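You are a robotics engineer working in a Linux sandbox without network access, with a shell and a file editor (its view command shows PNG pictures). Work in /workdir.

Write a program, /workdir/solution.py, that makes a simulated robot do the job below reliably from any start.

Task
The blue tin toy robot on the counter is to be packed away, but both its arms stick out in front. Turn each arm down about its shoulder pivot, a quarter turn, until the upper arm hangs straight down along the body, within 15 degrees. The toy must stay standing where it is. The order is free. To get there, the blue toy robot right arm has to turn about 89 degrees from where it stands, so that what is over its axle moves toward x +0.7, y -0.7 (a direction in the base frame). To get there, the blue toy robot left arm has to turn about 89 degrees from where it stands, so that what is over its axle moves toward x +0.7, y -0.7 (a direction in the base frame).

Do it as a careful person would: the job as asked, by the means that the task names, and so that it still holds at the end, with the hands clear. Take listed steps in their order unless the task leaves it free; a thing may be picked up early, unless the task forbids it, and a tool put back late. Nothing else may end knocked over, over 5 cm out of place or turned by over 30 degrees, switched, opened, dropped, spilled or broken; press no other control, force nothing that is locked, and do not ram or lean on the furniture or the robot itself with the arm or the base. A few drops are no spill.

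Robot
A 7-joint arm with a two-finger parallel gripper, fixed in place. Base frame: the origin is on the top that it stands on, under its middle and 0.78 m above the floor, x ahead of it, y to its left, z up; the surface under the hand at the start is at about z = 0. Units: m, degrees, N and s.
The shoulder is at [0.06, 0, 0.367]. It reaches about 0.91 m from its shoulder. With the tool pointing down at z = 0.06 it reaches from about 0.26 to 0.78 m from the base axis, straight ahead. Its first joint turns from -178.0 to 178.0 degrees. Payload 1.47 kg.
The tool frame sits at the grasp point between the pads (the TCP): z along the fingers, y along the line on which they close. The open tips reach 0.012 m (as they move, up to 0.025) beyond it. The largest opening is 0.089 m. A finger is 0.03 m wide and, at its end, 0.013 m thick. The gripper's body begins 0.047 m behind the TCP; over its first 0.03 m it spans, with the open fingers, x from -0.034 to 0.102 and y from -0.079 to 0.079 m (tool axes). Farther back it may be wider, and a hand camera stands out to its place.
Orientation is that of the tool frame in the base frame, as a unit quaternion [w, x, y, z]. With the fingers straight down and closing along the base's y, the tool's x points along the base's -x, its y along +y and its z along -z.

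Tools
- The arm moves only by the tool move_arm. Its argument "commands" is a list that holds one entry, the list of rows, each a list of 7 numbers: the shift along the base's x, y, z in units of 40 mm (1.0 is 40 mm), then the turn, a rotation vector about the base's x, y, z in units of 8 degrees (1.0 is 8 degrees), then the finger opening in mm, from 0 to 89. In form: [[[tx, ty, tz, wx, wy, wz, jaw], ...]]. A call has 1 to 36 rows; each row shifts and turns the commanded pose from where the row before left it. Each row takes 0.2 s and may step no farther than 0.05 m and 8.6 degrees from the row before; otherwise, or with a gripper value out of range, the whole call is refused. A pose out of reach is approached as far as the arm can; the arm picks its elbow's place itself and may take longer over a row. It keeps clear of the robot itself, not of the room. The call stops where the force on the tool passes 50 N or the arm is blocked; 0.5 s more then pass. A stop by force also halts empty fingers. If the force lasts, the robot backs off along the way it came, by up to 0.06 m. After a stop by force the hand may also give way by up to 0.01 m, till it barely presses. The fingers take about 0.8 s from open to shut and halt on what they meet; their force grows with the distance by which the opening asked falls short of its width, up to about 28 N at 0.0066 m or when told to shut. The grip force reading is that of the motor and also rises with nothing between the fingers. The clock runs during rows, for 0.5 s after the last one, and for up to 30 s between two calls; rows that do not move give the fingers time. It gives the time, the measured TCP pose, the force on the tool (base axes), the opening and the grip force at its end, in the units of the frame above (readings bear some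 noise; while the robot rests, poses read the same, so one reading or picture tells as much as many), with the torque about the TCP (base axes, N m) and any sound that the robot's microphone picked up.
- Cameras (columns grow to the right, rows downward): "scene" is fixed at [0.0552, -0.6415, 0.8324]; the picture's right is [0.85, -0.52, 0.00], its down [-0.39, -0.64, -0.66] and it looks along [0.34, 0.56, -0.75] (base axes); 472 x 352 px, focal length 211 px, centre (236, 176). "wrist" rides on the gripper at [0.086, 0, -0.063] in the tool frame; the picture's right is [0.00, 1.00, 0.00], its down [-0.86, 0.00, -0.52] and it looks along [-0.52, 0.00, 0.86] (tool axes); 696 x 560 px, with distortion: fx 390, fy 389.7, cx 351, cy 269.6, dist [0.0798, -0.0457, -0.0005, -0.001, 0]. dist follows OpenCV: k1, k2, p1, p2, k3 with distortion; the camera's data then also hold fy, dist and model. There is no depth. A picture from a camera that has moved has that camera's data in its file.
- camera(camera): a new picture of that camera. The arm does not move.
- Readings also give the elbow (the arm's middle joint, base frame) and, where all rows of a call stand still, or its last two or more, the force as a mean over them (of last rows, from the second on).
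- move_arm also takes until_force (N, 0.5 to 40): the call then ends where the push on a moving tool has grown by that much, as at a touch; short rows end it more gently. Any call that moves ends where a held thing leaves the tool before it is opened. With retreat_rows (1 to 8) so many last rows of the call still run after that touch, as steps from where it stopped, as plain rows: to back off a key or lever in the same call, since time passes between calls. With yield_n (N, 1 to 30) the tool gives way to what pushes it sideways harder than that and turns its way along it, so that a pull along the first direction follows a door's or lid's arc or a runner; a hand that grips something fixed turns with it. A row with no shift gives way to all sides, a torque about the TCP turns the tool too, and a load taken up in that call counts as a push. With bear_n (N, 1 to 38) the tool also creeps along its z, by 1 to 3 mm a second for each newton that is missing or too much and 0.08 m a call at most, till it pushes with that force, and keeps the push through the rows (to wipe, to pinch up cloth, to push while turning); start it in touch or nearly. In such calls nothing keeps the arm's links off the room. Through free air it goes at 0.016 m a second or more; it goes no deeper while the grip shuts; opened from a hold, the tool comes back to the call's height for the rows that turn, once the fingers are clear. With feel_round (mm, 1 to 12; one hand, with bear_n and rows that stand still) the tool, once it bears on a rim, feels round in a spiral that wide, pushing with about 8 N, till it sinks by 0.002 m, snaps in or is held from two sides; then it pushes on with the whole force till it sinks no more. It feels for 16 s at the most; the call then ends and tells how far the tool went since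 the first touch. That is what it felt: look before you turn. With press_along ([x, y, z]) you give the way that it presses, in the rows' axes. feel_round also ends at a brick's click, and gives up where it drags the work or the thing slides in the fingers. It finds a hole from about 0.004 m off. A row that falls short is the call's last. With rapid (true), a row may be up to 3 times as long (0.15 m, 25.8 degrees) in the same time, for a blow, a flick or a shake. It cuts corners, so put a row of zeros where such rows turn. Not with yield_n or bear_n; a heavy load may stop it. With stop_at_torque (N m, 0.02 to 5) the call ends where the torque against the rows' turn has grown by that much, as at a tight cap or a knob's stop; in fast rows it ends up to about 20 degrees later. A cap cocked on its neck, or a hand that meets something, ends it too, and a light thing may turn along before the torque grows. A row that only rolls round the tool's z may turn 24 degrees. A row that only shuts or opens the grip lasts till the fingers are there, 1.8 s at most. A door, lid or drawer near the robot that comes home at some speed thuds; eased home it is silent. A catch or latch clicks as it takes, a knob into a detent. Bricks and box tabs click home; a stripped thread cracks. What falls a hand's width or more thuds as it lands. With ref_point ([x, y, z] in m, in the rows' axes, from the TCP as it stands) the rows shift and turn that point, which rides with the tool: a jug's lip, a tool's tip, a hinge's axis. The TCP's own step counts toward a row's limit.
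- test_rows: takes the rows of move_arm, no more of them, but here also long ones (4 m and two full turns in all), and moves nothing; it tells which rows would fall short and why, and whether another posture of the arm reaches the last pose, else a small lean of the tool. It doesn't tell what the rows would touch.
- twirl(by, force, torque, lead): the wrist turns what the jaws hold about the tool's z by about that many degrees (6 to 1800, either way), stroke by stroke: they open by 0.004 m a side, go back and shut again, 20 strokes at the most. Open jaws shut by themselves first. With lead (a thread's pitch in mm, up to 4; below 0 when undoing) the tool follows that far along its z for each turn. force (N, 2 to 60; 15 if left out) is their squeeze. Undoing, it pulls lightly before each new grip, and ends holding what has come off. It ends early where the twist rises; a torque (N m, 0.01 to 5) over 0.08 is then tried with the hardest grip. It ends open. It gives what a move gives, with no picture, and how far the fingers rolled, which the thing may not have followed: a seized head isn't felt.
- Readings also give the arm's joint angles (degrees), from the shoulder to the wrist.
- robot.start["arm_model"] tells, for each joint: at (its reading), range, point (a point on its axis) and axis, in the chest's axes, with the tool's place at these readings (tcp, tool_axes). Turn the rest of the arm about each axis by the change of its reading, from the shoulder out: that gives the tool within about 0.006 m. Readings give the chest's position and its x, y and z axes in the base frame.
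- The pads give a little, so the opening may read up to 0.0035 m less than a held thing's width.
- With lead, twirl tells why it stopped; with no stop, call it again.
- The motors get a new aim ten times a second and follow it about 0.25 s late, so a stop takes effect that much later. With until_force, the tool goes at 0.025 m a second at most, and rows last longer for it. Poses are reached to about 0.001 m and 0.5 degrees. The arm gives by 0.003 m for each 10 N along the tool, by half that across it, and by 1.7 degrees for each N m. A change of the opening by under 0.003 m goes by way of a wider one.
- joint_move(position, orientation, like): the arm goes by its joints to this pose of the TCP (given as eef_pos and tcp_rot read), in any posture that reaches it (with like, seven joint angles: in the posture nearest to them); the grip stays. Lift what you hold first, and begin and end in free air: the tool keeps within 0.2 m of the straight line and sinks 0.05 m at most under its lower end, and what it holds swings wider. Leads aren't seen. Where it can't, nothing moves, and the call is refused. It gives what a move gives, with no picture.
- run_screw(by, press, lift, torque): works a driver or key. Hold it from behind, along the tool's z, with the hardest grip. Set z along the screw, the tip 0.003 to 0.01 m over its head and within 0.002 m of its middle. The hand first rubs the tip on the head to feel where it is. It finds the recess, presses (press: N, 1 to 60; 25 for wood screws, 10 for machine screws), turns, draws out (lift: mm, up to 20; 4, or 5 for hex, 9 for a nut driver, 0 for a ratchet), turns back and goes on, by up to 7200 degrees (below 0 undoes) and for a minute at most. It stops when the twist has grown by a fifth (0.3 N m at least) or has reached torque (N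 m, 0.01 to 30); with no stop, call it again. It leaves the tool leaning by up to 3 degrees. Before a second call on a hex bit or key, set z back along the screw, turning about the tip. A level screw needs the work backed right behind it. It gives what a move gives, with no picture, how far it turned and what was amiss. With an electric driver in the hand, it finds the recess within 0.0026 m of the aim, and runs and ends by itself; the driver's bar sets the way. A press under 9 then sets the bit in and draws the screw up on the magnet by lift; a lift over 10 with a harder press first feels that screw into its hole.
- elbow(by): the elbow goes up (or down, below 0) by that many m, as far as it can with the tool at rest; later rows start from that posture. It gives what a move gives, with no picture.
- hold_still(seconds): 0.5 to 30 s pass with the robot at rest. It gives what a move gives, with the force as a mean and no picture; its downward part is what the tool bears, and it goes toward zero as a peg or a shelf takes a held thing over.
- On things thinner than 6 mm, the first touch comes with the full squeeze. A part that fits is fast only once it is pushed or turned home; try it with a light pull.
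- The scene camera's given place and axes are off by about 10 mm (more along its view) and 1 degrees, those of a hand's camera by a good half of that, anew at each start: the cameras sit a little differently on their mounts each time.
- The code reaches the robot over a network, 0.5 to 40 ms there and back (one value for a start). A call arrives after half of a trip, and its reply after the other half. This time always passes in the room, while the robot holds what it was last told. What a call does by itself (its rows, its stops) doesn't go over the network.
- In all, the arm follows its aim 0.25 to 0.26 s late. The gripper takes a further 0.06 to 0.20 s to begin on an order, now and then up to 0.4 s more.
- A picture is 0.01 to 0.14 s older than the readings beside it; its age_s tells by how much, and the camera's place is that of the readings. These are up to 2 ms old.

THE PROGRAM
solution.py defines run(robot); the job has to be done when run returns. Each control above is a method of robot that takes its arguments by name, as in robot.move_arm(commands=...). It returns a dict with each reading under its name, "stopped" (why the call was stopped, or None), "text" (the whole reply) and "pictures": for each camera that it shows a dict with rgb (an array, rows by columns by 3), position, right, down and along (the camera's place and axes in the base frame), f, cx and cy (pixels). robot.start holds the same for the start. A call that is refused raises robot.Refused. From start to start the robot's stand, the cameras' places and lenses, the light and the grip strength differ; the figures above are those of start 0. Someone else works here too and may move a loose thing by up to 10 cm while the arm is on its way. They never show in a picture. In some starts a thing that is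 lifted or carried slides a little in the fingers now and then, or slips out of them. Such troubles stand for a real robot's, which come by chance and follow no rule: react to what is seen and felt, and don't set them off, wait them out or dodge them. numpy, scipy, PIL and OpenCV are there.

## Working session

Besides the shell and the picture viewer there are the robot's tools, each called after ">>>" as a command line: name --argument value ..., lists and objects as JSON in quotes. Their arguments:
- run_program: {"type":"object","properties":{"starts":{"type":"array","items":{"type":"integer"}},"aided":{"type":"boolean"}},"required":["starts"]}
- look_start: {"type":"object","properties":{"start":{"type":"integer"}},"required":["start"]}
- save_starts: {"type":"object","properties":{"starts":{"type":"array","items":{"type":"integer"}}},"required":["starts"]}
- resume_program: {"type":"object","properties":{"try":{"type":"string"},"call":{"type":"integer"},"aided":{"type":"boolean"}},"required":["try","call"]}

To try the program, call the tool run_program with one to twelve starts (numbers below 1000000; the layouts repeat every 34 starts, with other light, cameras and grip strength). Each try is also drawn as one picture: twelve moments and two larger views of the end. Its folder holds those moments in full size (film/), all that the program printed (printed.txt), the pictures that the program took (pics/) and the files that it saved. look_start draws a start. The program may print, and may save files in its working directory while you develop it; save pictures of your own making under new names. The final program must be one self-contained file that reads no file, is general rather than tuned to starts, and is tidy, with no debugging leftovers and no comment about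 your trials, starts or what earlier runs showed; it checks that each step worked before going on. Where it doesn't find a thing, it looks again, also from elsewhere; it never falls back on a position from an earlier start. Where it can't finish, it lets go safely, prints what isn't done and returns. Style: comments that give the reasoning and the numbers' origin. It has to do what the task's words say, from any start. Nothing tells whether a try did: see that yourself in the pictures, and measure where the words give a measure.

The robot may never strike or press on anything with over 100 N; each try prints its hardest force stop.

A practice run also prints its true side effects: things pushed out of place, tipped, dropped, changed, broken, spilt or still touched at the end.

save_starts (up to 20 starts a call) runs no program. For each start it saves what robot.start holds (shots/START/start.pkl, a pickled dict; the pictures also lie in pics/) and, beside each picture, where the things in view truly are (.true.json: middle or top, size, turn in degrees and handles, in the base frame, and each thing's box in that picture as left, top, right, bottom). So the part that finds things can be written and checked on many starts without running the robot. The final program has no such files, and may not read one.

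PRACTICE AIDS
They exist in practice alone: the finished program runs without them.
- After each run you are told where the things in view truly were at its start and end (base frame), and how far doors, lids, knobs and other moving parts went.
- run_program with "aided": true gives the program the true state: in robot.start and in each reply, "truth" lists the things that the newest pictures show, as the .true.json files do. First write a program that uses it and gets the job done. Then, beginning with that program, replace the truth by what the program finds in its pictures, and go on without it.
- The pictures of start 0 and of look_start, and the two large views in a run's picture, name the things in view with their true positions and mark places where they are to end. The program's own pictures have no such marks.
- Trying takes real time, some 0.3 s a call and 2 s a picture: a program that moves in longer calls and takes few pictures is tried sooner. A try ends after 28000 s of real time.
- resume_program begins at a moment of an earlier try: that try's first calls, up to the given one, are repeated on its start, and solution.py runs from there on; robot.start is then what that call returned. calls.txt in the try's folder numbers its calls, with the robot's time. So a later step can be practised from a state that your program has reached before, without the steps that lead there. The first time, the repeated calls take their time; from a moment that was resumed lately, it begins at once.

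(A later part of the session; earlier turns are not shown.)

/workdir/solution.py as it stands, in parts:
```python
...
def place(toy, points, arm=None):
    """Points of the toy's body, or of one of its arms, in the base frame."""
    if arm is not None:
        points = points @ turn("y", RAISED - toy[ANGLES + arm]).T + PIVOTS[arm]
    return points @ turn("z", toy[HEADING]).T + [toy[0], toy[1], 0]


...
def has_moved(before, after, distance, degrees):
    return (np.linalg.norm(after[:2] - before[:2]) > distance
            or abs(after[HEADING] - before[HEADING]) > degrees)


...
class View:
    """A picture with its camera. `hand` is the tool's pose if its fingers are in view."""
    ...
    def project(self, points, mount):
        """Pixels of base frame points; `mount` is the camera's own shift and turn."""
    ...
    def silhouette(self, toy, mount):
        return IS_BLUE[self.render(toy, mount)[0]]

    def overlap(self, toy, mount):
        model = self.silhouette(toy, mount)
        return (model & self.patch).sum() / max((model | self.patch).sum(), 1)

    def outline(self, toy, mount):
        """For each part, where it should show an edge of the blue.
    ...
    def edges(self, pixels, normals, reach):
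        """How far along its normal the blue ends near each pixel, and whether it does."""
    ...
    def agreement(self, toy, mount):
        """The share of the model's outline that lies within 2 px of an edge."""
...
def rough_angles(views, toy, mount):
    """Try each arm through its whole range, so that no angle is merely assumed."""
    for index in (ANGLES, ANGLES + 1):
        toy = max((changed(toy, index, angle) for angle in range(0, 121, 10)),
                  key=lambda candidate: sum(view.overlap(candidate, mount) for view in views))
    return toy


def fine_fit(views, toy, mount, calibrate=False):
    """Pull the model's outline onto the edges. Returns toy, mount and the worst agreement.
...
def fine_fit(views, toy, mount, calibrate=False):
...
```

>>> run_program --starts '[100,101,102,103,104,105,106,107,108,109,110,111]'

```text
start 100: the program ran to its end; ended at 91 s after 45 calls; force stops 0; side effects: none; picture: runs/009_start100/film.png
truly, at the start (base frame, m): blue toy robot right arm middle [0.518, -0.133, 0.203], turned to 89.1 degrees (shut 0.0, open 120.0); blue toy robot left arm middle [0.6, -0.051, 0.203], turned to 89.1 degrees (shut 0.0, open 120.0); winding key middle [0.468, -0.118, 0.135], turned to -0.0 degrees (shut 0.0, open 360.0)
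truly, at the end (base frame, m): blue toy robot right arm middle [0.498, -0.113, 0.175], turned to 6.9 degrees (shut 0.0, open 120.0); blue toy robot left arm middle [0.58, -0.032, 0.175], turned to 7.3 degrees (shut 0.0, open 120.0); winding key middle [0.468, -0.118, 0.135], turned to -0.0 degrees (shut 0.0, open 360.0); blue toy robot middle [0.539, -0.072, 0.145], turned 45.0 degrees; conditioner bottle flip lid middle [0.686, 0.106, 0.2], turned to -0.0 degrees (shut 0.0, open 150.0)
truly, parts that move: blue toy robot right arm turns from 0 (shut) to 120 (open) degrees: 89.1 at the start, 6.9 to 89.1 on the way, 6.9 at the end; blue toy robot left arm turns from 0 (shut) to 120 (open) degrees: 89.1 at the start, 7.3 to 89.1 on the way, 7.3 at the end; winding key turns from 0 (shut) to 360 (open) degrees: -0 at the start, -0 to -0 on the way, -0 at the end; conditioner bottle flip lid turns from 0 (shut) to 150 (open) degrees: -0 at the start, -0 to -0 on the way, -0 at the end; spray bottle trigger turns from 0 (shut) to 20 (open) degrees: -0 at the start, -0 to -0 on the way, -0 at the end
The toy's right arm is down, 7 degrees short of its stop.
The toy's left arm is down, 7 degrees short of its stop.
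Rs:0.68 Rw:0.60 f0.44(10.0mm,-0.2) F0.71 F0.71 f0.82(0.4mm,0.2) f0.78(0.6mm,0.2) f0.64(0.1mm,-0.5) Rw:0.57 f0.67(8.7mm,0.1) F0.65 F0.66 f0.70(0.3mm,0.1) f0.70(0.3mm,-0.1) f0.76(0.3mm,-0.5) Rw:0.57 f0.60(9.3mm,0.3) F0.59 F0.59

start 101: the program ran to its end; ended at 86 s after 45 calls; force stops 0; side effects: none; picture: runs/009_start101/film.png
truly, at the start (base frame, m): blue toy robot right arm middle [0.518, -0.133, 0.203], turned to 89.1 degrees (shut 0.0, open 120.0); blue toy robot left arm middle [0.6, -0.051, 0.203], turned to 89.1 degrees (shut 0.0, open 120.0); blue toy robot middle [0.539, -0.072, 0.145], turned 45.0 degrees; winding key middle [0.468, -0.118, 0.135], turned to -0.0 degrees (shut 0.0, open 360.0); conditioner bottle flip lid middle [0.686, 0.106, 0.2], turned to -0.0 degrees (shut 0.0, open 150.0); conditioner bottle middle [0.686, 0.106, 0.097], turned -45.0 degrees; hairbrush middle [0.34, 0.098, 0.02], turned -143.0 degrees; spray bottle middle [0.467, 0.311, 0.135], turned -135.0 degrees; rubber duck middle [0.594, 0.212, 0.038], turned -115.0 degrees; lid middle [0.198, 0.127, 0.048], turned -45.0 degrees; cotton bud box lid middle [0.329, 0.272, 0.042], turned 45.0 degrees; cotton bud middle [0.347, 0.254, 0.006], turned 45.0 degrees; body butter jar middle [0.198, 0.127, 0.025], turned -45.0 degrees; cotton bud middle [0.344, 0.259, 0.006], turned 45.0 degrees; cotton bud box middle [0.329, 0.272, 0.02], turned 45.0 degrees
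truly, at the end (base frame, m): blue toy robot right arm middle [0.498, -0.113, 0.175], turned to 5.5 degrees (shut 0.0, open 120.0); blue toy robot left arm middle [0.58, -0.031, 0.175], turned to 6.3 degrees (shut 0.0, open 120.0); winding key middle [0.468, -0.118, 0.135], turned to -0.0 degrees (shut 0.0, open 360.0); blue toy robot middle [0.539, -0.072, 0.145], turned 45.0 degrees; conditioner bottle flip lid middle [0.686, 0.106, 0.2], turned to -0.0 degrees (shut 0.0, open 150.0)
truly, parts that move: blue toy robot right arm turns from 0 (shut) to 120 (open) degrees: 89.1 at the start, 5.5 to 89.1 on the way, 5.5 at the end; blue toy robot left arm turns from 0 (shut) to 120 (open) degrees: 89.1 at the start, 6.3 to 89.1 on the way, 6.3 at the end; winding key turns from 0 (shut) to 360 (open) degrees: -0 at the start, -0 to -0 on the way, -0 at the end; conditioner bottle flip lid turns from 0 (shut) to 150 (open) degrees: -0 at the start, -0 to -0 on the way, -0 at the end; spray bottle trigger turns from 0 (shut) to 20 (open) degrees: -0 at the start, -0 to -0 on the way, -0 at the end
The toy's right arm is down, 5 degrees short of its stop.
The toy's left arm is down, 5 degrees short of its stop.
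Rs:0.73 Rw:0.63 f0.45(4.0mm,-0.1) F0.66 F0.66 f0.80(0.2mm,0.1) f0.79(0.7mm,0.1) f0.67(0.9mm,-0.6) Rw:0.58 f0.61(8.4mm,0.2) F0.64 F0.64 f0.72(0.4mm,-0.1) f0.72(0.5mm,-0.2) f0.74(0.3mm,-0.4) Rw:0.54 f0.57(9.4mm,-0.4) F0.55 F0.61

start 102: the program ran to its end; ended at 84 s after 44 calls; force stops 0; side effects: none; picture: runs/009_start102/film.png
truly, at the start (base frame, m): blue toy robot right arm middle [0.518, -0.204, 0.203], turned to 89.1 degrees (shut 0.0, open 120.0); blue toy robot left arm middle [0.6, -0.122, 0.203], turned to 89.1 degrees (shut 0.0, open 120.0); spray bottle middle [0.467, 0.24, 0.135], turned -135.0 degrees; conditioner bottle flip lid middle [0.686, 0.035, 0.2], turned to -0.0 degrees (shut 0.0, open 150.0); lid middle [0.354, 0.368, 0.202], turned -45.0 degrees; blue toy robot middle [0.539, -0.143, 0.145], turned 45.0 degrees; cotton bud box lid middle [0.329, 0.201, 0.042], turned 45.0 degrees; conditioner bottle middle [0.686, 0.035, 0.097], turned -45.0 degrees; rubber duck middle [0.594, 0.141, 0.038], turned -115.0 degrees; winding key middle [0.468, -0.189, 0.135], turned to -0.0 degrees (shut 0.0, open 360.0); cotton bud box middle [0.329, 0.201, 0.02], turned 45.0 degrees; hairbrush middle [0.34, 0.028, 0.02], turned -143.0 degrees; mouthwash bottle middle [0.354, 0.368, 0.107], turned -45.0 degrees; lid middle [0.198, 0.057, 0.048], turned -45.0 degrees; body butter jar middle [0.198, 0.057, 0.025], turned -45.0 degrees; toothbrush middle [0.163, 0.177, 0.008], turned 53.0 degrees
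truly, at the end (base frame, m): blue toy robot right arm middle [0.498, -0.184, 0.175], turned to 7.6 degrees (shut 0.0, open 120.0); blue toy robot left arm middle [0.579, -0.101, 0.175], turned to 4.8 degrees (shut 0.0, open 120.0); winding key middle [0.468, -0.189, 0.135], turned to -0.0 degrees (shut 0.0, open 360.0); blue toy robot middle [0.539, -0.143, 0.145], turned 45.0 degrees; conditioner bottle flip lid middle [0.686, 0.035, 0.2], turned to -0.0 degrees (shut 0.0, open 150.0)
truly, parts that move: blue toy robot right arm turns from 0 (shut) to 120 (open) degrees: 89.1 at the start, 7.6 to 89.1 on the way, 7.6 at the end; blue toy robot left arm turns from 0 (shut) to 120 (open) degrees: 89.1 at the start, 4.8 to 89.1 on the way, 4.8 at the end; conditioner bottle flip lid turns from 0 (shut) to 150 (open) degrees: -0 at the start, -0 to -0 on the way, -0 at the end; winding key turns from 0 (shut) to 360 (open) degrees: -0 at the start, -0 to -0 on the way, -0 at the end; spray bottle trigger turns from 0 (shut) to 20 (open) degrees: -0 at the start, -0 to -0 on the way, -0 at the end
The toy's right arm is down, 7 degrees short of its stop.
The toy's left arm is down, 4 degrees short of its stop.
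Rs:0.77 Rw:0.59 f0.66(6.6mm,0.3) F0.65 F0.65 f0.77(0.5mm,0.3) f0.81(0.5mm,-0.1) f0.66(0.3mm,-0.3) Rw:0.55 f0.69(9.5mm,0.2) F0.71 F0.71 f0.75(0.1mm,-0.2) f0.74(0.2mm,-0.1) f0.70(0.6mm,-0.7) Rw:0.53 f0.65(10.1mm,0.2) F0.65 F0.65

start 103: the program ran to its end; ended at 84 s after 44 calls; force stops 0; side effects: none; picture: runs/009_start103/film.png
truly, at the start (base frame, m): blue toy robot right arm middle [0.482, -0.098, 0.203], turned to 89.1 degrees (shut 0.0, open 120.0); blue toy robot left arm middle [0.564, -0.016, 0.203], turned to 89.1 degrees (shut 0.0, open 120.0); winding key middle [0.432, -0.083, 0.135], turned to -0.0 degrees (shut 0.0, open 360.0); blue toy robot middle [0.503, -0.037, 0.145], turned 45.0 degrees; conditioner bottle flip lid middle [0.65, 0.141, 0.2], turned to -0.0 degrees (shut 0.0, open 150.0); conditioner bottle middle [0.651, 0.141, 0.097], turned -45.0 degrees; hairbrush middle [0.305, 0.134, 0.02], turned -143.0 degrees
truly, at the end (base frame, m): blue toy robot right arm middle [0.463, -0.078, 0.175], turned to 8.1 degrees (shut 0.0, open 120.0); blue toy robot left arm middle [0.545, 0.004, 0.175], turned to 7.5 degrees (shut 0.0, open 120.0); winding key middle [0.432, -0.083, 0.135], turned to -0.0 degrees (shut 0.0, open 360.0); blue toy robot middle [0.503, -0.037, 0.145], turned 45.0 degrees; conditioner bottle flip lid middle [0.65, 0.141, 0.2], turned to -0.0 degrees (shut 0.0, open 150.0)
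truly, parts that move: blue toy robot right arm turns from 0 (shut) to 120 (open) degrees: 89.1 at the start, 8.1 to 89.1 on the way, 8.1 at the end; blue toy robot left arm turns from 0 (shut) to 120 (open) degrees: 89.1 at the start, 7.5 to 89.1 on the way, 7.5 at the end; winding key turns from 0 (shut) to 360 (open) degrees: -0 at the start, -0 to -0 on the way, -0 at the end; conditioner bottle flip lid turns from 0 (shut) to 150 (open) degrees: -0 at the start, -0 to -0 on the way, -0 at the end; spray bottle trigger turns from 0 (shut) to 20 (open) degrees: -0 at the start, -0 to -0 on the way, -0 at the end
The toy's right arm is down, 7 degrees short of its stop.
The toy's left arm is down, 8 degrees short of its stop.
Rs:0.76 Rw:0.57 f0.41(9.9mm,-0.6) F0.63 F0.69 f0.79(0.5mm,0.1) f0.82(0.9mm,-0.3) f0.66(0.5mm,0.1) Rw:0.57 f0.64(8.8mm,0.5) F0.67 F0.67 f0.72(0.3mm,0.1) f0.76(0.1mm,0.0) f0.76(0.7mm,-0.4) Rw:0.57 f0.62(9.7mm,0.3) F0.64 F0.64

start 104: the program ran to its end; ended at 85 s after 44 calls; force stops 0; side effects: none; picture: runs/009_start104/film.png
truly, at the start (base frame, m): blue toy robot right arm middle [0.518, -0.133, 0.203], turned to 89.1 degrees (shut 0.0, open 120.0); blue toy robot left arm middle [0.6, -0.051, 0.203], turned to 89.1 degrees (shut 0.0, open 120.0); winding key middle [0.468, -0.118, 0.135], turned to -0.0 degrees (shut 0.0, open 360.0); blue toy robot middle [0.539, -0.072, 0.145], turned 45.0 degrees; spray bottle trigger middle [0.493, 0.337, 0.225], turned to -0.0 degrees (shut 0.0, open 20.0); conditioner bottle flip lid middle [0.686, 0.106, 0.2], turned to -0.0 degrees (shut 0.0, open 150.0); hairbrush middle [0.34, 0.098, 0.02], turned -143.0 degrees; lid middle [0.198, 0.127, 0.048], turned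 -45.0 degrees; spray bottle middle [0.467, 0.311, 0.135], turned -135.0 degrees; cotton bud box lid middle [0.329, 0.272, 0.042], turned 45.0 degrees; conditioner bottle middle [0.686, 0.106, 0.097], turned -45.0 degrees; cotton bud box middle [0.329, 0.272, 0.02], turned 45.0 degrees
truly, at the end (base frame, m): blue toy robot right arm middle [0.498, -0.113, 0.175], turned to 7.7 degrees (shut 0.0, open 120.0); blue toy robot left arm middle [0.58, -0.032, 0.175], turned to 7.3 degrees (shut 0.0, open 120.0); winding key middle [0.468, -0.118, 0.135], turned to -0.0 degrees (shut 0.0, open 360.0); blue toy robot middle [0.539, -0.072, 0.145], turned 45.0 degrees; conditioner bottle flip lid middle [0.686, 0.106, 0.2], turned to -0.0 degrees (shut 0.0, open 150.0)
truly, parts that move: blue toy robot right arm turns from 0 (shut) to 120 (open) degrees: 89.1 at the start, 7.7 to 89.1 on the way, 7.7 at the end; blue toy robot left arm turns from 0 (shut) to 120 (open) degrees: 89.1 at the start, 7.3 to 89.1 on the way, 7.3 at the end; winding key turns from 0 (shut) to 360 (open) degrees: -0 at the start, -0 to -0 on the way, -0 at the end; spray bottle trigger turns from 0 (shut) to 20 (open) degrees: -0 at the start, -0 to -0 on the way, -0 at the end; conditioner bottle flip lid turns from 0 (shut) to 150 (open) degrees: -0 at the start, -0 to -0 on the way, -0 at the end
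The toy's right arm is down, 7 degrees short of its stop.
The toy's left arm is down, 7 degrees short of its stop.
Rs:0.80 Rw:0.64 f0.61(5.2mm,0.0) F0.63 F0.63 f0.81(0.1mm,0.1) f0.78(0.2mm,-0.0) f0.67(0.3mm,-0.4) Rw:0.60 f0.68(7.0mm,0.1) F0.66 F0.66 f0.71(0.4mm,0.3) f0.74(0.2mm,0.1) f0.76(0.2mm,-0.1) Rw:0.58 f0.63(8.3mm,0.5) F0.64 F0.63

start 105: the program ran to its end; ended at 86 s after 44 calls; force stops 0; side effects: none; picture: runs/009_start105/film.png
truly, at the start (base frame, m): blue toy robot right arm middle [0.518, -0.204, 0.203], turned to 89.1 degrees (shut 0.0, open 120.0); blue toy robot left arm middle [0.6, -0.122, 0.203], turned to 89.1 degrees (shut 0.0, open 120.0); winding key middle [0.468, -0.189, 0.135], turned to -0.0 degrees (shut 0.0, open 360.0); blue toy robot middle [0.539, -0.143, 0.145], turned 45.0 degrees; conditioner bottle flip lid middle [0.686, 0.035, 0.2], turned to -0.0 degrees (shut 0.0, open 150.0)
truly, at the end (base frame, m): blue toy robot right arm middle [0.498, -0.184, 0.175], turned to 6.9 degrees (shut 0.0, open 120.0); blue toy robot left arm middle [0.579, -0.102, 0.175], turned to 5.8 degrees (shut 0.0, open 120.0); winding key middle [0.468, -0.189, 0.135], turned to -0.0 degrees (shut 0.0, open 360.0); blue toy robot middle [0.539, -0.143, 0.145], turned 45.0 degrees; conditioner bottle flip lid middle [0.686, 0.035, 0.2], turned to -0.0 degrees (shut 0.0, open 150.0)
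truly, parts that move: blue toy robot right arm turns from 0 (shut) to 120 (open) degrees: 89.1 at the start, 6.9 to 89.1 on the way, 6.9 at the end; blue toy robot left arm turns from 0 (shut) to 120 (open) degrees: 89.1 at the start, 5.8 to 89.1 on the way, 5.8 at the end; winding key turns from 0 (shut) to 360 (open) degrees: -0 at the start, -0 to -0 on the way, -0 at the end; conditioner bottle flip lid turns from 0 (shut) to 150 (open) degrees: -0 at the start, -0 to -0 on the way, -0 at the end; spray bottle trigger turns from 0 (shut) to 20 (open) degrees: -0 at the start, -0 to -0 on the way, -0 at the end
The toy's right arm is down, 7 degrees short of its stop.
The toy's left arm is down, 5 degrees short of its stop.
Rs:0.71 Rw:0.57 f0.63(8.2mm,-0.1) F0.64 F0.64 f0.75(1.4mm,0.6) f0.72(0.5mm,0.4) f0.71(0.3mm,-0.3) Rw:0.58 f0.62(8.0mm,0.4) F0.60 F0.66 f0.75(0.9mm,0.1) f0.74(0.3mm,0.2) f0.72(0.4mm,-0.7) Rw:0.57 f0.62(9.3mm,0.0) F0.60 F0.60

start 106: the program ran to its end; ended at 84 s after 45 calls; force stops 0; side effects: none; picture: runs/009_start106/film.png
truly, at the start (base frame, m): blue toy robot right arm middle [0.482, -0.098, 0.203], turned to 89.1 degrees (shut 0.0, open 120.0); blue toy robot left arm middle [0.564, -0.016, 0.203], turned to 89.1 degrees (shut 0.0, open 120.0); winding key middle [0.432, -0.083, 0.135], turned to -0.0 degrees (shut 0.0, open 360.0); blue toy robot middle [0.503, -0.037, 0.145], turned 45.0 degrees
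truly, at the end (base frame, m): blue toy robot right arm middle [0.463, -0.078, 0.175], turned to 6.5 degrees (shut 0.0, open 120.0); blue toy robot left arm middle [0.544, 0.005, 0.175], turned to 4.8 degrees (shut 0.0, open 120.0); winding key middle [0.432, -0.083, 0.135], turned to -0.0 degrees (shut 0.0, open 360.0); blue toy robot middle [0.503, -0.037, 0.145], turned 45.0 degrees; conditioner bottle flip lid middle [0.65, 0.141, 0.2], turned to -0.0 degrees (shut 0.0, open 150.0)
truly, parts that move: blue toy robot right arm turns from 0 (shut) to 120 (open) degrees: 89.1 at the start, 6.5 to 89.1 on the way, 6.5 at the end; blue toy robot left arm turns from 0 (shut) to 120 (open) degrees: 89.1 at the start, 4.8 to 89.1 on the way, 4.8 at the end; winding key turns from 0 (shut) to 360 (open) degrees: -0 at the start, -0 to -0 on the way, -0 at the end; conditioner bottle flip lid turns from 0 (shut) to 150 (open) degrees: -0 at the start, -0 to -0 on the way, -0 at the end; spray bottle trigger turns from 0 (shut) to 20 (open) degrees: -0 at the start, -0 to -0 on the way, -0 at the end
The toy's right arm is down, 6 degrees short of its stop.
The toy's left arm is down, 4 degrees short of its stop.
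Rs:0.76 Rw:0.55 f0.67(8.5mm,-0.3) F0.75 F0.75 f0.82(0.2mm,0.0) f0.79(0.4mm,-0.2) f0.66(0.6mm,0.0) Rw:0.54 f0.62(10.3mm,0.5) F0.65 F0.67 f0.74(0.3mm,-0.1) f0.75(0.3mm,0.1) f0.75(0.2mm,-0.6) Rw:0.52 f0.61(11.0mm,-0.2) F0.61 F0.65

start 107: the program ran to its end; ended at 86 s after 44 calls; force stops 0; side effects: none; picture: runs/009_start107/film.png
truly, at the start (base frame, m): blue toy robot right arm middle [0.518, -0.133, 0.203], turned to 89.1 degrees (shut 0.0, open 120.0); blue toy robot left arm middle [0.6, -0.051, 0.203], turned to 89.1 degrees (shut 0.0, open 120.0); winding key middle [0.468, -0.118, 0.135], turned to -0.0 degrees (shut 0.0, open 360.0); blue toy robot middle [0.539, -0.072, 0.145], turned 45.0 degrees; conditioner bottle flip lid middle [0.686, 0.106, 0.2], turned to -0.0 degrees (shut 0.0, open 150.0); hairbrush middle [0.34, 0.098, 0.02], turned -143.0 degrees; spray bottle middle [0.467, 0.311, 0.135], turned -135.0 degrees; lid middle [0.198, 0.127, 0.048], turned -45.0 degrees; cotton bud box lid middle [0.329, 0.272, 0.042], turned 45.0 degrees; body butter jar middle [0.198, 0.127, 0.025], turned -45.0 degrees; cotton bud box middle [0.329, 0.272, 0.02], turned 45.0 degrees; conditioner bottle middle [0.686, 0.106, 0.097], turned -45.0 degrees; rubber duck middle [0.594, 0.212, 0.038], turned -115.0 degrees
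truly, at the end (base frame, m): blue toy robot right arm middle [0.499, -0.114, 0.175], turned to 8.4 degrees (shut 0.0, open 120.0); blue toy robot left arm middle [0.58, -0.031, 0.175], turned to 5.9 degrees (shut 0.0, open 120.0); winding key middle [0.468, -0.118, 0.135], turned to -0.0 degrees (shut 0.0, open 360.0); blue toy robot middle [0.539, -0.072, 0.145], turned 45.0 degrees; conditioner bottle flip lid middle [0.686, 0.106, 0.2], turned to -0.0 degrees (shut 0.0, open 150.0)
truly, parts that move: blue toy robot right arm turns from 0 (shut) to 120 (open) degrees: 89.1 at the start, 8.4 to 89.1 on the way, 8.4 at the end; blue toy robot left arm turns from 0 (shut) to 120 (open) degrees: 89.1 at the start, 5.9 to 89.1 on the way, 5.9 at the end; winding key turns from 0 (shut) to 360 (open) degrees: -0 at the start, -0 to -0 on the way, -0 at the end; conditioner bottle flip lid turns from 0 (shut) to 150 (open) degrees: -0 at the start, -0 to -0 on the way, -0 at the end; spray bottle trigger turns from 0 (shut) to 20 (open) degrees: -0 at the start, -0 to -0 on the way, -0 at the end
The toy's right arm is down, 8 degrees short of its stop.
The toy's left arm is down, 5 degrees short of its stop.
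Rs:0.72 Rw:0.61 f0.43(4.1mm,-0.3) F0.65 F0.65 f0.76(0.2mm,-0.1) f0.74(0.2mm,-0.0) f0.71(0.3mm,0.0) Rw:0.59 f0.69(7.0mm,-0.1) F0.68 F0.68 f0.70(0.3mm,0.3) f0.71(0.4mm,0.1) f0.72(0.3mm,-0.1) Rw:0.55 f0.59(9.1mm,0.1) F0.58 F0.63

start 108: the program ran to its end; ended at 86 s after 44 calls; force stops 0; side effects: none; picture: runs/009_start108/film.png
truly, at the start (base frame, m): blue toy robot right arm middle [0.518, -0.204, 0.203], turned to 89.1 degrees (shut 0.0, open 120.0); blue toy robot left arm middle [0.6, -0.122, 0.203], turned to 89.1 degrees (shut 0.0, open 120.0); spray bottle trigger middle [0.493, 0.266, 0.225], turned to -0.0 degrees (shut 0.0, open 20.0); conditioner bottle flip lid middle [0.686, 0.035, 0.2], turned to -0.0 degrees (shut 0.0, open 150.0); spray bottle middle [0.467, 0.24, 0.135], turned -135.0 degrees; blue toy robot middle [0.539, -0.143, 0.145], turned 45.0 degrees; winding key middle [0.468, -0.189, 0.135], turned to -0.0 degrees (shut 0.0, open 360.0); conditioner bottle middle [0.686, 0.035, 0.097], turned -45.0 degrees; cotton bud box lid middle [0.329, 0.201, 0.042], turned 45.0 degrees; rubber duck middle [0.594, 0.141, 0.038], turned -115.0 degrees
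truly, at the end (base frame, m): blue toy robot right arm middle [0.498, -0.184, 0.175], turned to 7.5 degrees (shut 0.0, open 120.0); blue toy robot left arm middle [0.58, -0.102, 0.175], turned to 6.7 degrees (shut 0.0, open 120.0); winding key middle [0.468, -0.189, 0.135], turned to -0.0 degrees (shut 0.0, open 360.0); blue toy robot middle [0.539, -0.143, 0.145], turned 45.0 degrees; conditioner bottle flip lid middle [0.686, 0.035, 0.2], turned to -0.0 degrees (shut 0.0, open 150.0)
truly, parts that move: blue toy robot right arm turns from 0 (shut) to 120 (open) degrees: 89.1 at the start, 7.5 to 89.1 on the way, 7.5 at the end; blue toy robot left arm turns from 0 (shut) to 120 (open) degrees: 89.1 at the start, 6.7 to 89.1 on the way, 6.7 at the end; spray bottle trigger turns from 0 (shut) to 20 (open) degrees: -0 at the start, -0 to -0 on the way, -0 at the end; conditioner bottle flip lid turns from 0 (shut) to 150 (open) degrees: -0 at the start, -0 to -0 on the way, -0 at the end; winding key turns from 0 (shut) to 360 (open) degrees: -0 at the start, -0 to -0 on the way, -0 at the end
The toy's right arm is down, 7 degrees short of its stop.
The toy's left arm is down, 6 degrees short of its stop.
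Rs:0.77 Rw:0.56 f0.47(6.3mm,0.1) F0.69 F0.69 f0.80(0.8mm,0.3) f0.78(0.7mm,0.2) f0.64(0.6mm,-0.7) Rw:0.55 f0.63(10.0mm,0.4) F0.60 F0.61 f0.73(0.5mm,0.1) f0.75(0.4mm,0.1) f0.73(0.8mm,-0.7) Rw:0.53 f0.61(10.6mm,0.5) F0.63 F0.63

start 109: the program ran to its end; ended at 83 s after 44 calls; force stops 0; side effects: none; picture: runs/009_start109/film.png
truly, at the start (base frame, m): blue toy robot right arm middle [0.482, -0.097, 0.203], turned to 89.1 degrees (shut 0.0, open 120.0); blue toy robot left arm middle [0.564, -0.016, 0.203], turned to 89.1 degrees (shut 0.0, open 120.0); winding key middle [0.432, -0.082, 0.135], turned to -0.0 degrees (shut 0.0, open 360.0)
truly, at the end (base frame, m): blue toy robot right arm middle [0.463, -0.078, 0.175], turned to 8.3 degrees (shut 0.0, open 120.0); blue toy robot left arm middle [0.544, 0.004, 0.175], turned to 6.3 degrees (shut 0.0, open 120.0); winding key middle [0.432, -0.082, 0.135], turned to -0.0 degrees (shut 0.0, open 360.0); blue toy robot middle [0.503, -0.037, 0.145], turned 45.0 degrees; conditioner bottle flip lid middle [0.65, 0.141, 0.2], turned to -0.0 degrees (shut 0.0, open 150.0)
truly, parts that move: blue toy robot right arm turns from 0 (shut) to 120 (open) degrees: 89.1 at the start, 8.3 to 89.1 on the way, 8.3 at the end; blue toy robot left arm turns from 0 (shut) to 120 (open) degrees: 89.1 at the start, 6.3 to 89.1 on the way, 6.3 at the end; winding key turns from 0 (shut) to 360 (open) degrees: -0 at the start, -0 to -0 on the way, -0 at the end; conditioner bottle flip lid turns from 0 (shut) to 150 (open) degrees: -0 at the start, -0 to -0 on the way, -0 at the end; spray bottle trigger turns from 0 (shut) to 20 (open) degrees: -0 at the start, -0 to -0 on the way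, -0 at the end
The toy's right arm is down, 8 degrees short of its stop.
The toy's left arm is down, 6 degrees short of its stop.
Rs:0.70 Rw:0.57 f0.74(8.1mm,-0.4) F0.75 F0.75 f0.84(0.9mm,0.2) f0.82(0.4mm,0.3) f0.68(0.8mm,-1.0) Rw:0.56 f0.67(9.3mm,0.4) F0.65 F0.65 f0.68(2.5mm,-0.1) f0.75(1.1mm,0.3) f0.78(0.8mm,-0.2) Rw:0.55 f0.65(9.6mm,0.2) F0.66 F0.66

start 110: the program ran to its end; ended at 83 s after 45 calls; force stops 0; side effects: none; picture: runs/009_start110/film.png
truly, at the start (base frame, m): blue toy robot right arm middle [0.518, -0.133, 0.203], turned to 89.1 degrees (shut 0.0, open 120.0); blue toy robot left arm middle [0.6, -0.051, 0.203], turned to 89.1 degrees (shut 0.0, open 120.0); winding key middle [0.468, -0.118, 0.135], turned to -0.0 degrees (shut 0.0, open 360.0); blue toy robot middle [0.539, -0.072, 0.145], turned 45.0 degrees; conditioner bottle flip lid middle [0.686, 0.106, 0.2], turned to -0.0 degrees (shut 0.0, open 150.0); hairbrush middle [0.34, 0.098, 0.02], turned -143.0 degrees; lid middle [0.198, 0.127, 0.048], turned -45.0 degrees
truly, at the end (base frame, m): blue toy robot right arm middle [0.498, -0.113, 0.175], turned to 7.1 degrees (shut 0.0, open 120.0); blue toy robot left arm middle [0.58, -0.031, 0.175], turned to 6.5 degrees (shut 0.0, open 120.0); winding key middle [0.468, -0.118, 0.135], turned to -0.0 degrees (shut 0.0, open 360.0); blue toy robot middle [0.539, -0.072, 0.145], turned 45.0 degrees; conditioner bottle flip lid middle [0.686, 0.106, 0.2], turned to -0.0 degrees (shut 0.0, open 150.0)
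truly, parts that move: blue toy robot right arm turns from 0 (shut) to 120 (open) degrees: 89.1 at the start, 7.1 to 89.1 on the way, 7.1 at the end; blue toy robot left arm turns from 0 (shut) to 120 (open) degrees: 89.1 at the start, 6.5 to 89.1 on the way, 6.5 at the end; winding key turns from 0 (shut) to 360 (open) degrees: -0 at the start, -0 to -0 on the way, -0 at the end; conditioner bottle flip lid turns from 0 (shut) to 150 (open) degrees: -0 at the start, -0 to -0 on the way, -0 at the end; spray bottle trigger turns from 0 (shut) to 20 (open) degrees: -0 at the start, -0 to -0 on the way, -0 at the end
The toy's right arm is down, 7 degrees short of its stop.
The toy's left arm is down, 6 degrees short of its stop.
Rs:0.68 Rw:0.63 f0.66(5.2mm,0.2) F0.68 F0.68 f0.79(0.6mm,0.0) f0.77(0.3mm,-0.2) f0.65(0.4mm,-0.5) Rw:0.58 f0.69(9.0mm,0.1) F0.71 F0.71 f0.76(0.9mm,0.2) f0.78(0.5mm,0.1) f0.78(1.0mm,-0.4) Rw:0.55 f0.69(10.4mm,-0.2) F0.70 F0.70

start 111: the program ran to its end; ended at 85 s after 44 calls; force stops 0; side effects: none; picture: runs/009_start111/film.png
truly, at the start (base frame, m): blue toy robot right arm middle [0.518, -0.204, 0.203], turned to 89.1 degrees (shut 0.0, open 120.0); blue toy robot left arm middle [0.6, -0.122, 0.203], turned to 89.1 degrees (shut 0.0, open 120.0); winding key middle [0.468, -0.189, 0.135], turned to -0.0 degrees (shut 0.0, open 360.0); blue toy robot middle [0.539, -0.143, 0.145], turned 45.0 degrees; conditioner bottle flip lid middle [0.686, 0.035, 0.2], turned to -0.0 degrees (shut 0.0, open 150.0)
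truly, at the end (base frame, m): blue toy robot right arm middle [0.498, -0.184, 0.175], turned to 7.4 degrees (shut 0.0, open 120.0); blue toy robot left arm middle [0.58, -0.102, 0.175], turned to 7.1 degrees (shut 0.0, open 120.0); winding key middle [0.468, -0.189, 0.135], turned to -0.0 degrees (shut 0.0, open 360.0); blue toy robot middle [0.539, -0.143, 0.145], turned 45.0 degrees; conditioner bottle flip lid middle [0.686, 0.035, 0.2], turned to -0.0 degrees (shut 0.0, open 150.0)
truly, parts that move: blue toy robot right arm turns from 0 (shut) to 120 (open) degrees: 89.1 at the start, 7.4 to 89.1 on the way, 7.4 at the end; blue toy robot left arm turns from 0 (shut) to 120 (open) degrees: 89.1 at the start, 7.1 to 89.1 on the way, 7.1 at the end; winding key turns from 0 (shut) to 360 (open) degrees: -0 at the start, -0 to -0 on the way, -0 at the end; conditioner bottle flip lid turns from 0 (shut) to 150 (open) degrees: -0 at the start, -0 to -0 on the way, -0 at the end; spray bottle trigger turns from 0 (shut) to 20 (open) degrees: -0 at the start, -0 to -0 on the way, -0 at the end
The toy's right arm is down, 7 degrees short of its stop.
The toy's left arm is down, 6 degrees short of its stop.
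Rs:0.77 Rw:0.55 f0.69(9.7mm,-0.1) F0.74 F0.74 f0.81(0.3mm,0.3) f0.79(0.3mm,0.1) f0.65(0.1mm,0.1) Rw:0.55 f0.64(10.0mm,0.2) F0.69 F0.69 f0.74(0.2mm,0.2) f0.73(0.3mm,0.1) f0.70(0.6mm,-1.0) Rw:0.52 f0.65(11.6mm,0.2) F0.62 F0.62
```

```bash
cd /workdir && cp v1.py solution.py && ls runs/009_start101 runs/009_start101/pics | head -60 && cat runs/009_start101/calls.txt | cut -c1-170 && cat runs/009_start101/pics/$(ls runs/009_start101/pics | grep json | sed -n 5p)
```

```text
runs/009_start101:
calls.txt
film
film.png
pics
printed.txt
solution.py

runs/009_start101/pics:
000_scene.json
000_scene.png
000_wrist.json
000_wrist.png
005_scene.json
005_scene.png
007_wrist.json
007_wrist.png
010_wrist.json
010_wrist.png
012_wrist.json
012_wrist.png
016_wrist.json
016_wrist.png
020_wrist.json
020_wrist.png
022_wrist.json
022_wrist.png
028_wrist.json
028_wrist.png
031_wrist.json
031_wrist.png
033_wrist.json
033_wrist.png
037_wrist.json
037_wrist.png
041_wrist.json
041_wrist.png
043_wrist.json
043_wrist.png
049_wrist.json
049_wrist.png
052_wrist.json
052_wrist.png
054_wrist.json
054_wrist.png
1 1.4 s move_arm
2 2.5 s move_arm
3 6.8 s joint_move
4 6.9 s camera
5 9.9 s move_arm
6 9.9 s camera
7 15.7 s move_arm
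8 15.7 s camera
9 18.9 s move_arm
10 18.9 s camera
11 23.9 s test_rows
12 24.8 s move_arm
13 24.8 s camera
14 28.4 s move_arm
15 29.1 s move_arm
16 29.1 s camera
17 33.2 s move_arm
18 33.2 s camera
19 37.2 s move_arm
20 38.3 s move_arm
21 39.8 s move_arm
22 41.3 s move_arm
23 41.4 s camera
24 45.6 s move_arm
25 45.6 s camera
26 48.8 s move_arm
27 48.8 s camera
28 53.6 s test_rows
29 55.1 s move_arm
30 55.1 s camera
31 58.8 s move_arm
32 59.5 s move_arm
33 59.5 s camera
34 63.3 s move_arm
35 63.4 s camera
36 67.5 s move_arm
37 68.7 s move_arm
38 70.2 s move_arm
39 72.1 s move_arm
40 72.1 s camera
41 77.0 s move_arm
42 77.0 s camera
43 80.2 s move_arm
44 80.2 s camera
45 86.3 s move_arm
{"position": [0.3546, -0.2829, 0.3875], "right": [-0.7054, 0.7088, 0.0025], "down": [0.3103, 0.3056, 0.9001], "along": [0.6373, 0.6357, -0.4356], "f": 390.0, "cx": 351.0, "cy": 269.6, "fy": 389.7, "dist": [0.0798, -0.0457, -0.0005, -0.001, 0], "model": "radial", "age_s": 0.036}
```

View /workdir/runs/009_start101/film.png

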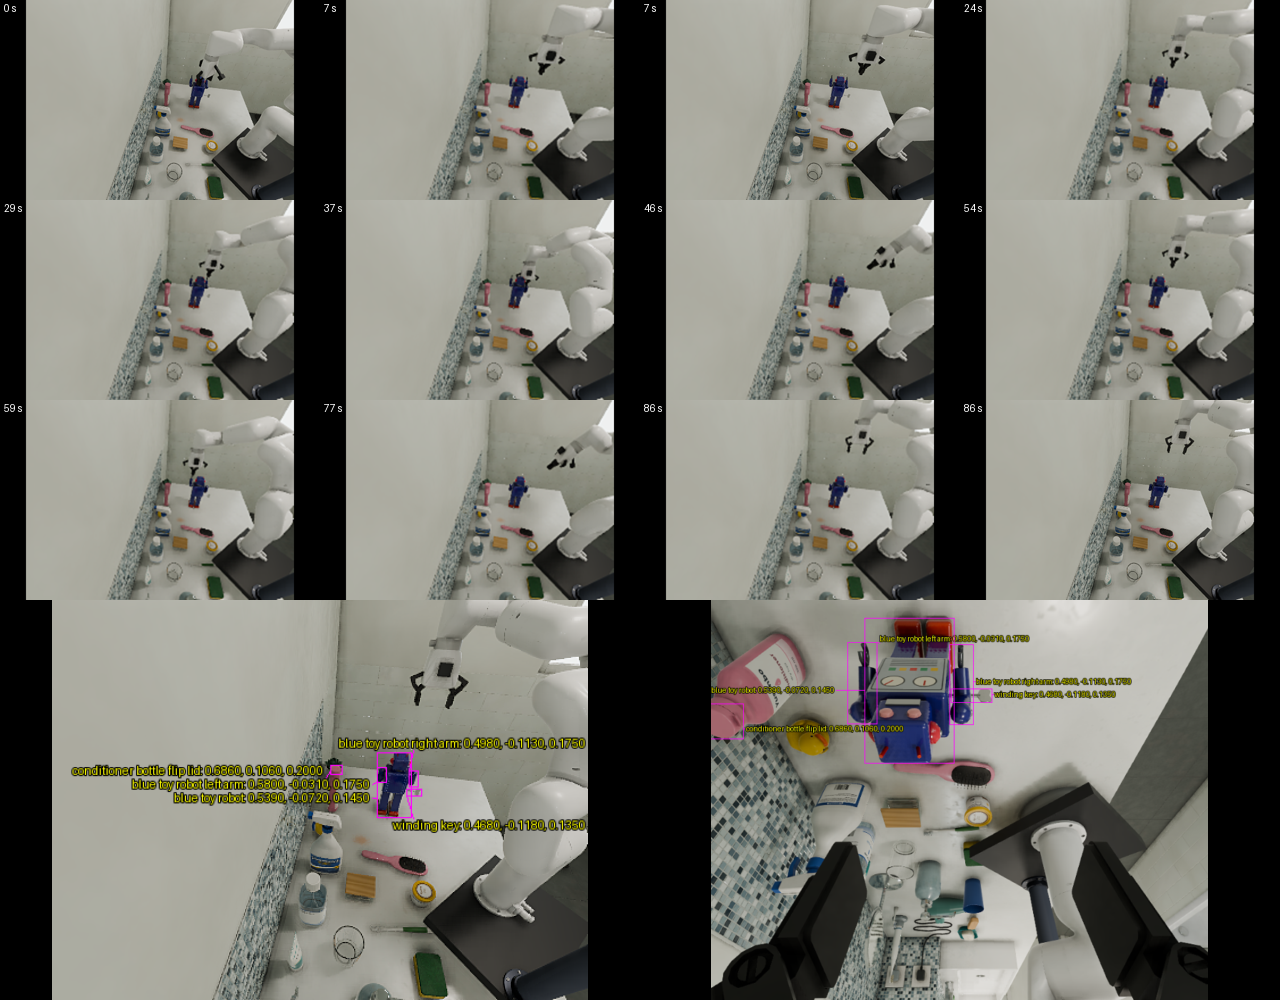

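```bash
cd /workdir && cat > off.py <<'EOF'
import json, glob, numpy as np, cv2, importlib, sys
from PIL import Image
import solution as S
def load(path):
    d=json.load(open(path[:-4]+'.json')); d['rgb']=np.array(Image.open(path).convert('RGB'))
    hand=None
    if 'wrist' in path:
        r,dn,al=[np.array(d[k]) for k in('right','down','along')]
        y=r; # tool axes
        s,c=0.52,0.86; n=np.hypot(s,c); s/=n;c/=n
        x=-c*dn-s*al; z=-s*dn+c*al
        R=np.column_stack([x,y,z]); p=np.array(d['position'])-R@[0.086,0,-0.063]
        hand=(p,R)
    return S.View(d,hand)
def draw(v,toy,mount):
    a=v.picture['rgb'].copy()
    for arm,pts,nr in v.outline(toy,mount):
        px=v.project(S.place(toy,pts,arm),mount)
        off,found=v.edges(px,nr,3)
        for p,ok in zip(px,found&(np.abs(off)<2)):
            cv2.circle(a,tuple(np.int32(np.round(p))),1,(0,255,0) if ok else (255,0,0),-1)
    m=v.silhouette(toy,mount)
    b=np.dstack([m*255,v.patch*255,np.uint8(v.blue*255)]).astype(np.uint8)
    return a,b
if __name__=='__main__':
    run=sys.argv[1]
    fs=sorted(glob.glob(f'runs/{run}/pics/*wrist.png'))[-3:]
    vs=[load(f) for f in fs]
    toy=np.array([0.539,-0.072,-45,7,7.])
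    toy,mount,ag=S.fine_fit(vs,toy,S.NO_MOUNT_ERROR,True)
    toy,mount,ag=S.fine_fit(vs,toy,mount,True)
    print(toy,mount,[v.agreement(toy,mount) for v in vs],[v.overlap(toy,mount) for v in vs])
    ims=[draw(v,toy,mount) for v in vs]
    out=np.vstack([np.hstack([i[k][:400,100:620] for i in ims]) for k in (0,1)])
    Image.fromarray(out).save('dbg.png')
EOF
python3 off.py 009_start101
```

```text
[  0.53687237  -0.0719295  -44.71347504   4.76397795   5.4096965 ] [-0.00323005  0.00512509 -0.00805236  0.32778797  0.19228348  0.0475637 ] [np.float64(0.6080402010050251), np.float64(0.9565217391304348), np.float64(0.7348484848484849)] [np.float64(0.6750560677797159), np.float64(0.9028128031037828), np.float64(0.735407419814086)]
```

View /workdir/dbg.png

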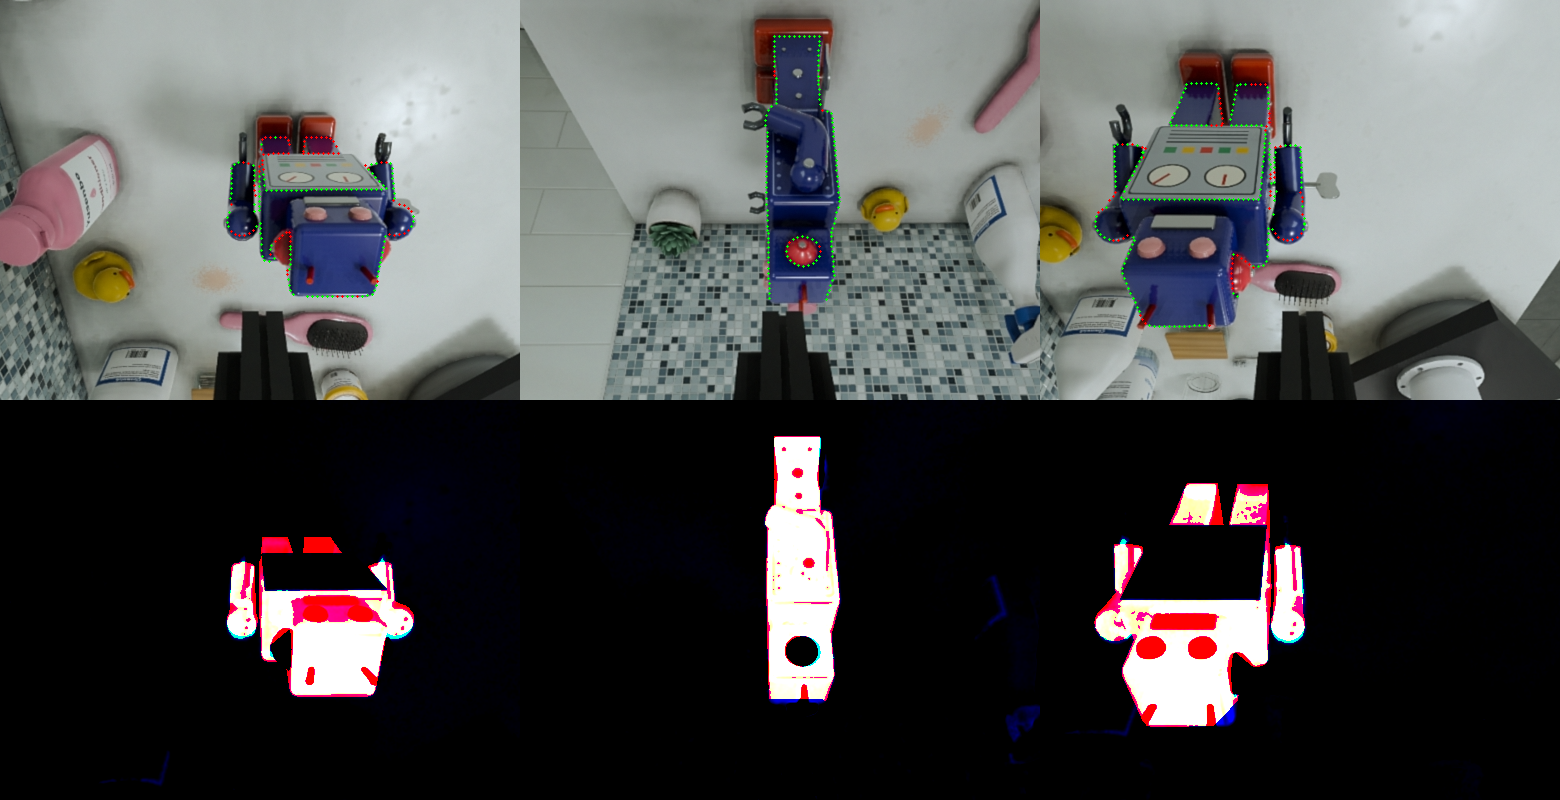

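```bash
cd /workdir && nproc && cat > thr.py <<'EOF'
import glob, numpy as np, sys, copy
from multiprocessing import Pool
import solution as S
from off import load
def truth(start):
    k=start%34
    return (0.539,-0.143) if k in(0,3,6,9) else (0.503,-0.037) if k in (1,4,7,10) else (0.539,-0.072)
def job(run):
    start=int(run.split('start')[1]); rng=np.random.default_rng(start)
    fs=sorted(glob.glob(f'{run}/pics/*wrist.png'))[1:]
    if len(fs)!=15: return None
    vs=[load(f) for f in fs]
    toy=np.array([*truth(start),-45,89,89.])
    toy,mount,_=S.fine_fit(vs[:3],toy,S.NO_MOUNT_ERROR,True)
    toy,mount,ag=S.fine_fit(vs[:3],toy,mount,True)
    out=dict(A=[],B=[],good=[ag])
    for i in (3,4):
        for d in (0.005,0.01,0.02,0.03,0.05,0.1):
            a=rng.uniform(0,2*np.pi); g=toy.copy(); g[:2]+=d*np.array([np.cos(a),np.sin(a)]); g[2]+=rng.choice([0,1])*rng.uniform(-15,15)
            t,_,agr=S.fine_fit([vs[i]],g,mount)
            out['A'].append((d,agr,S.has_moved(g,t,0.003,3),np.linalg.norm(t[:2]-toy[:2])))
    for first in (1,2):
        for d in (0.005,0.01,0.02,0.04,0.1):
            a=rng.uniform(0,2*np.pi); sh=d*np.array([np.cos(a),np.sin(a),0])
            ws=[copy.copy(v) for v in vs[:3]]
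            for w in ws[first:]: w.position=w.position+sh
            t,m,_=S.fine_fit(ws,toy,S.NO_MOUNT_ERROR,True)
            t,m,agr=S.fine_fit(ws,S.rough_angles(ws,t,m),m,True)
            w=copy.copy(vs[3]); w.position=w.position+sh
            t2,_,agr2=S.fine_fit([w],t,m)
            out['B'].append((d,first,agr,np.linalg.norm(t[:2]-toy[:2]-sh[:2]),agr2,S.has_moved(t,t2,0.003,3)))
    return out
if __name__=='__main__':
    with Pool() as p: res=[r for r in p.map(job,sorted(glob.glob('runs/00[89]_*'))) if r]
    A=np.array([a for r in res for a in r['A']]); B=np.array([a for r in res for a in r['B']])
    np.set_printoptions(precision=3,suppress=True,linewidth=150)
    print('good',np.array([r['good'][0] for r in res]))
    for d in np.unique(A[:,0]):
        s=A[A[:,0]==d]; wrong=s[s[:,3]>0.003]
        print('A',d,'n',len(s),'unconverged',len(wrong),'max agr',wrong[:,1].max() if len(wrong) else None,'not moved',s[s[:,2]==0][:,1])
    for d in np.unique(B[:,0]):
        for f in (1,2):
            s=B[(B[:,0]==d)&(B[:,1]==f)]
            print('B',d,f,'agr',np.sort(s[:,2])[[0,len(s)//2,-1]],'err mm',1000*np.sort(s[:,3])[[0,len(s)//2,-1]],'pass both @0.4:',1000*s[(s[:,2]>0.4)&(s[:,4]>0.4)&(s[:,5]==0)][:,3])
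EOF
OMP_NUM_THREADS=1 OPENBLAS_NUM_THREADS=1 timeout 560 python3 thr.py
```

```text
2
```

```bash
cd /workdir && sed -i "s#sorted(glob.glob('runs/00\[89\]_\*'))#sorted(glob.glob('runs/009_*'))[:8]#" thr.py && time OMP_NUM_THREADS=1 OPENBLAS_NUM_THREADS=1 python3 thr.py
```

```text
good [0.708 0.664 0.651 0.697 0.639 0.639 0.754 0.65 ]
A 0.005 n 16 unconverged 0 max agr None not moved []
A 0.01 n 16 unconverged 0 max agr None not moved []
A 0.02 n 16 unconverged 5 max agr 0.2925764192139738 not moved []
A 0.03 n 16 unconverged 16 max agr 0.34285714285714286 not moved []
A 0.05 n 16 unconverged 16 max agr 0.22580645161290322 not moved []
A 0.1 n 16 unconverged 16 max agr 0.325 not moved []
B 0.005 1 agr [0.333 0.535 0.665] err mm [1.499 2.497 2.829] pass both @0.4: [2.497 1.882 2.673 2.524 2.408 2.829]
B 0.005 2 agr [0.385 0.555 0.716] err mm [3.533 4.657 5.208] pass both @0.4: [5.208 4.803 5.019 4.657 4.602 3.533 4.645]
B 0.01 1 agr [0.184 0.263 0.422] err mm [1.384 4.58  7.785] pass both @0.4: [4.613]
B 0.01 2 agr [0.131 0.278 0.441] err mm [ 7.4    8.364 24.984] pass both @0.4: []
B 0.02 1 agr [0.026 0.085 0.198] err mm [ 0.155  1.957 15.406] pass both @0.4: []
B 0.02 2 agr [0.05  0.141 0.188] err mm [10.608 13.936 20.81 ] pass both @0.4: []
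B 0.04 1 agr [0.018 0.05  0.076] err mm [28.605 40.382 45.691] pass both @0.4: []
B 0.04 2 agr [0.004 0.025 0.065] err mm [39.467 40.225 40.895] pass both @0.4: []
B 0.1 1 agr [0.    0.04  0.064] err mm [ 81.771 101.929 109.517] pass both @0.4: []
B 0.1 2 agr [0.003 0.03  0.062] err mm [ 99.265 100.283 100.602] pass both @0.4: []
real	5m8.129s
user	10m3.579s
sys	0m1.015s
```

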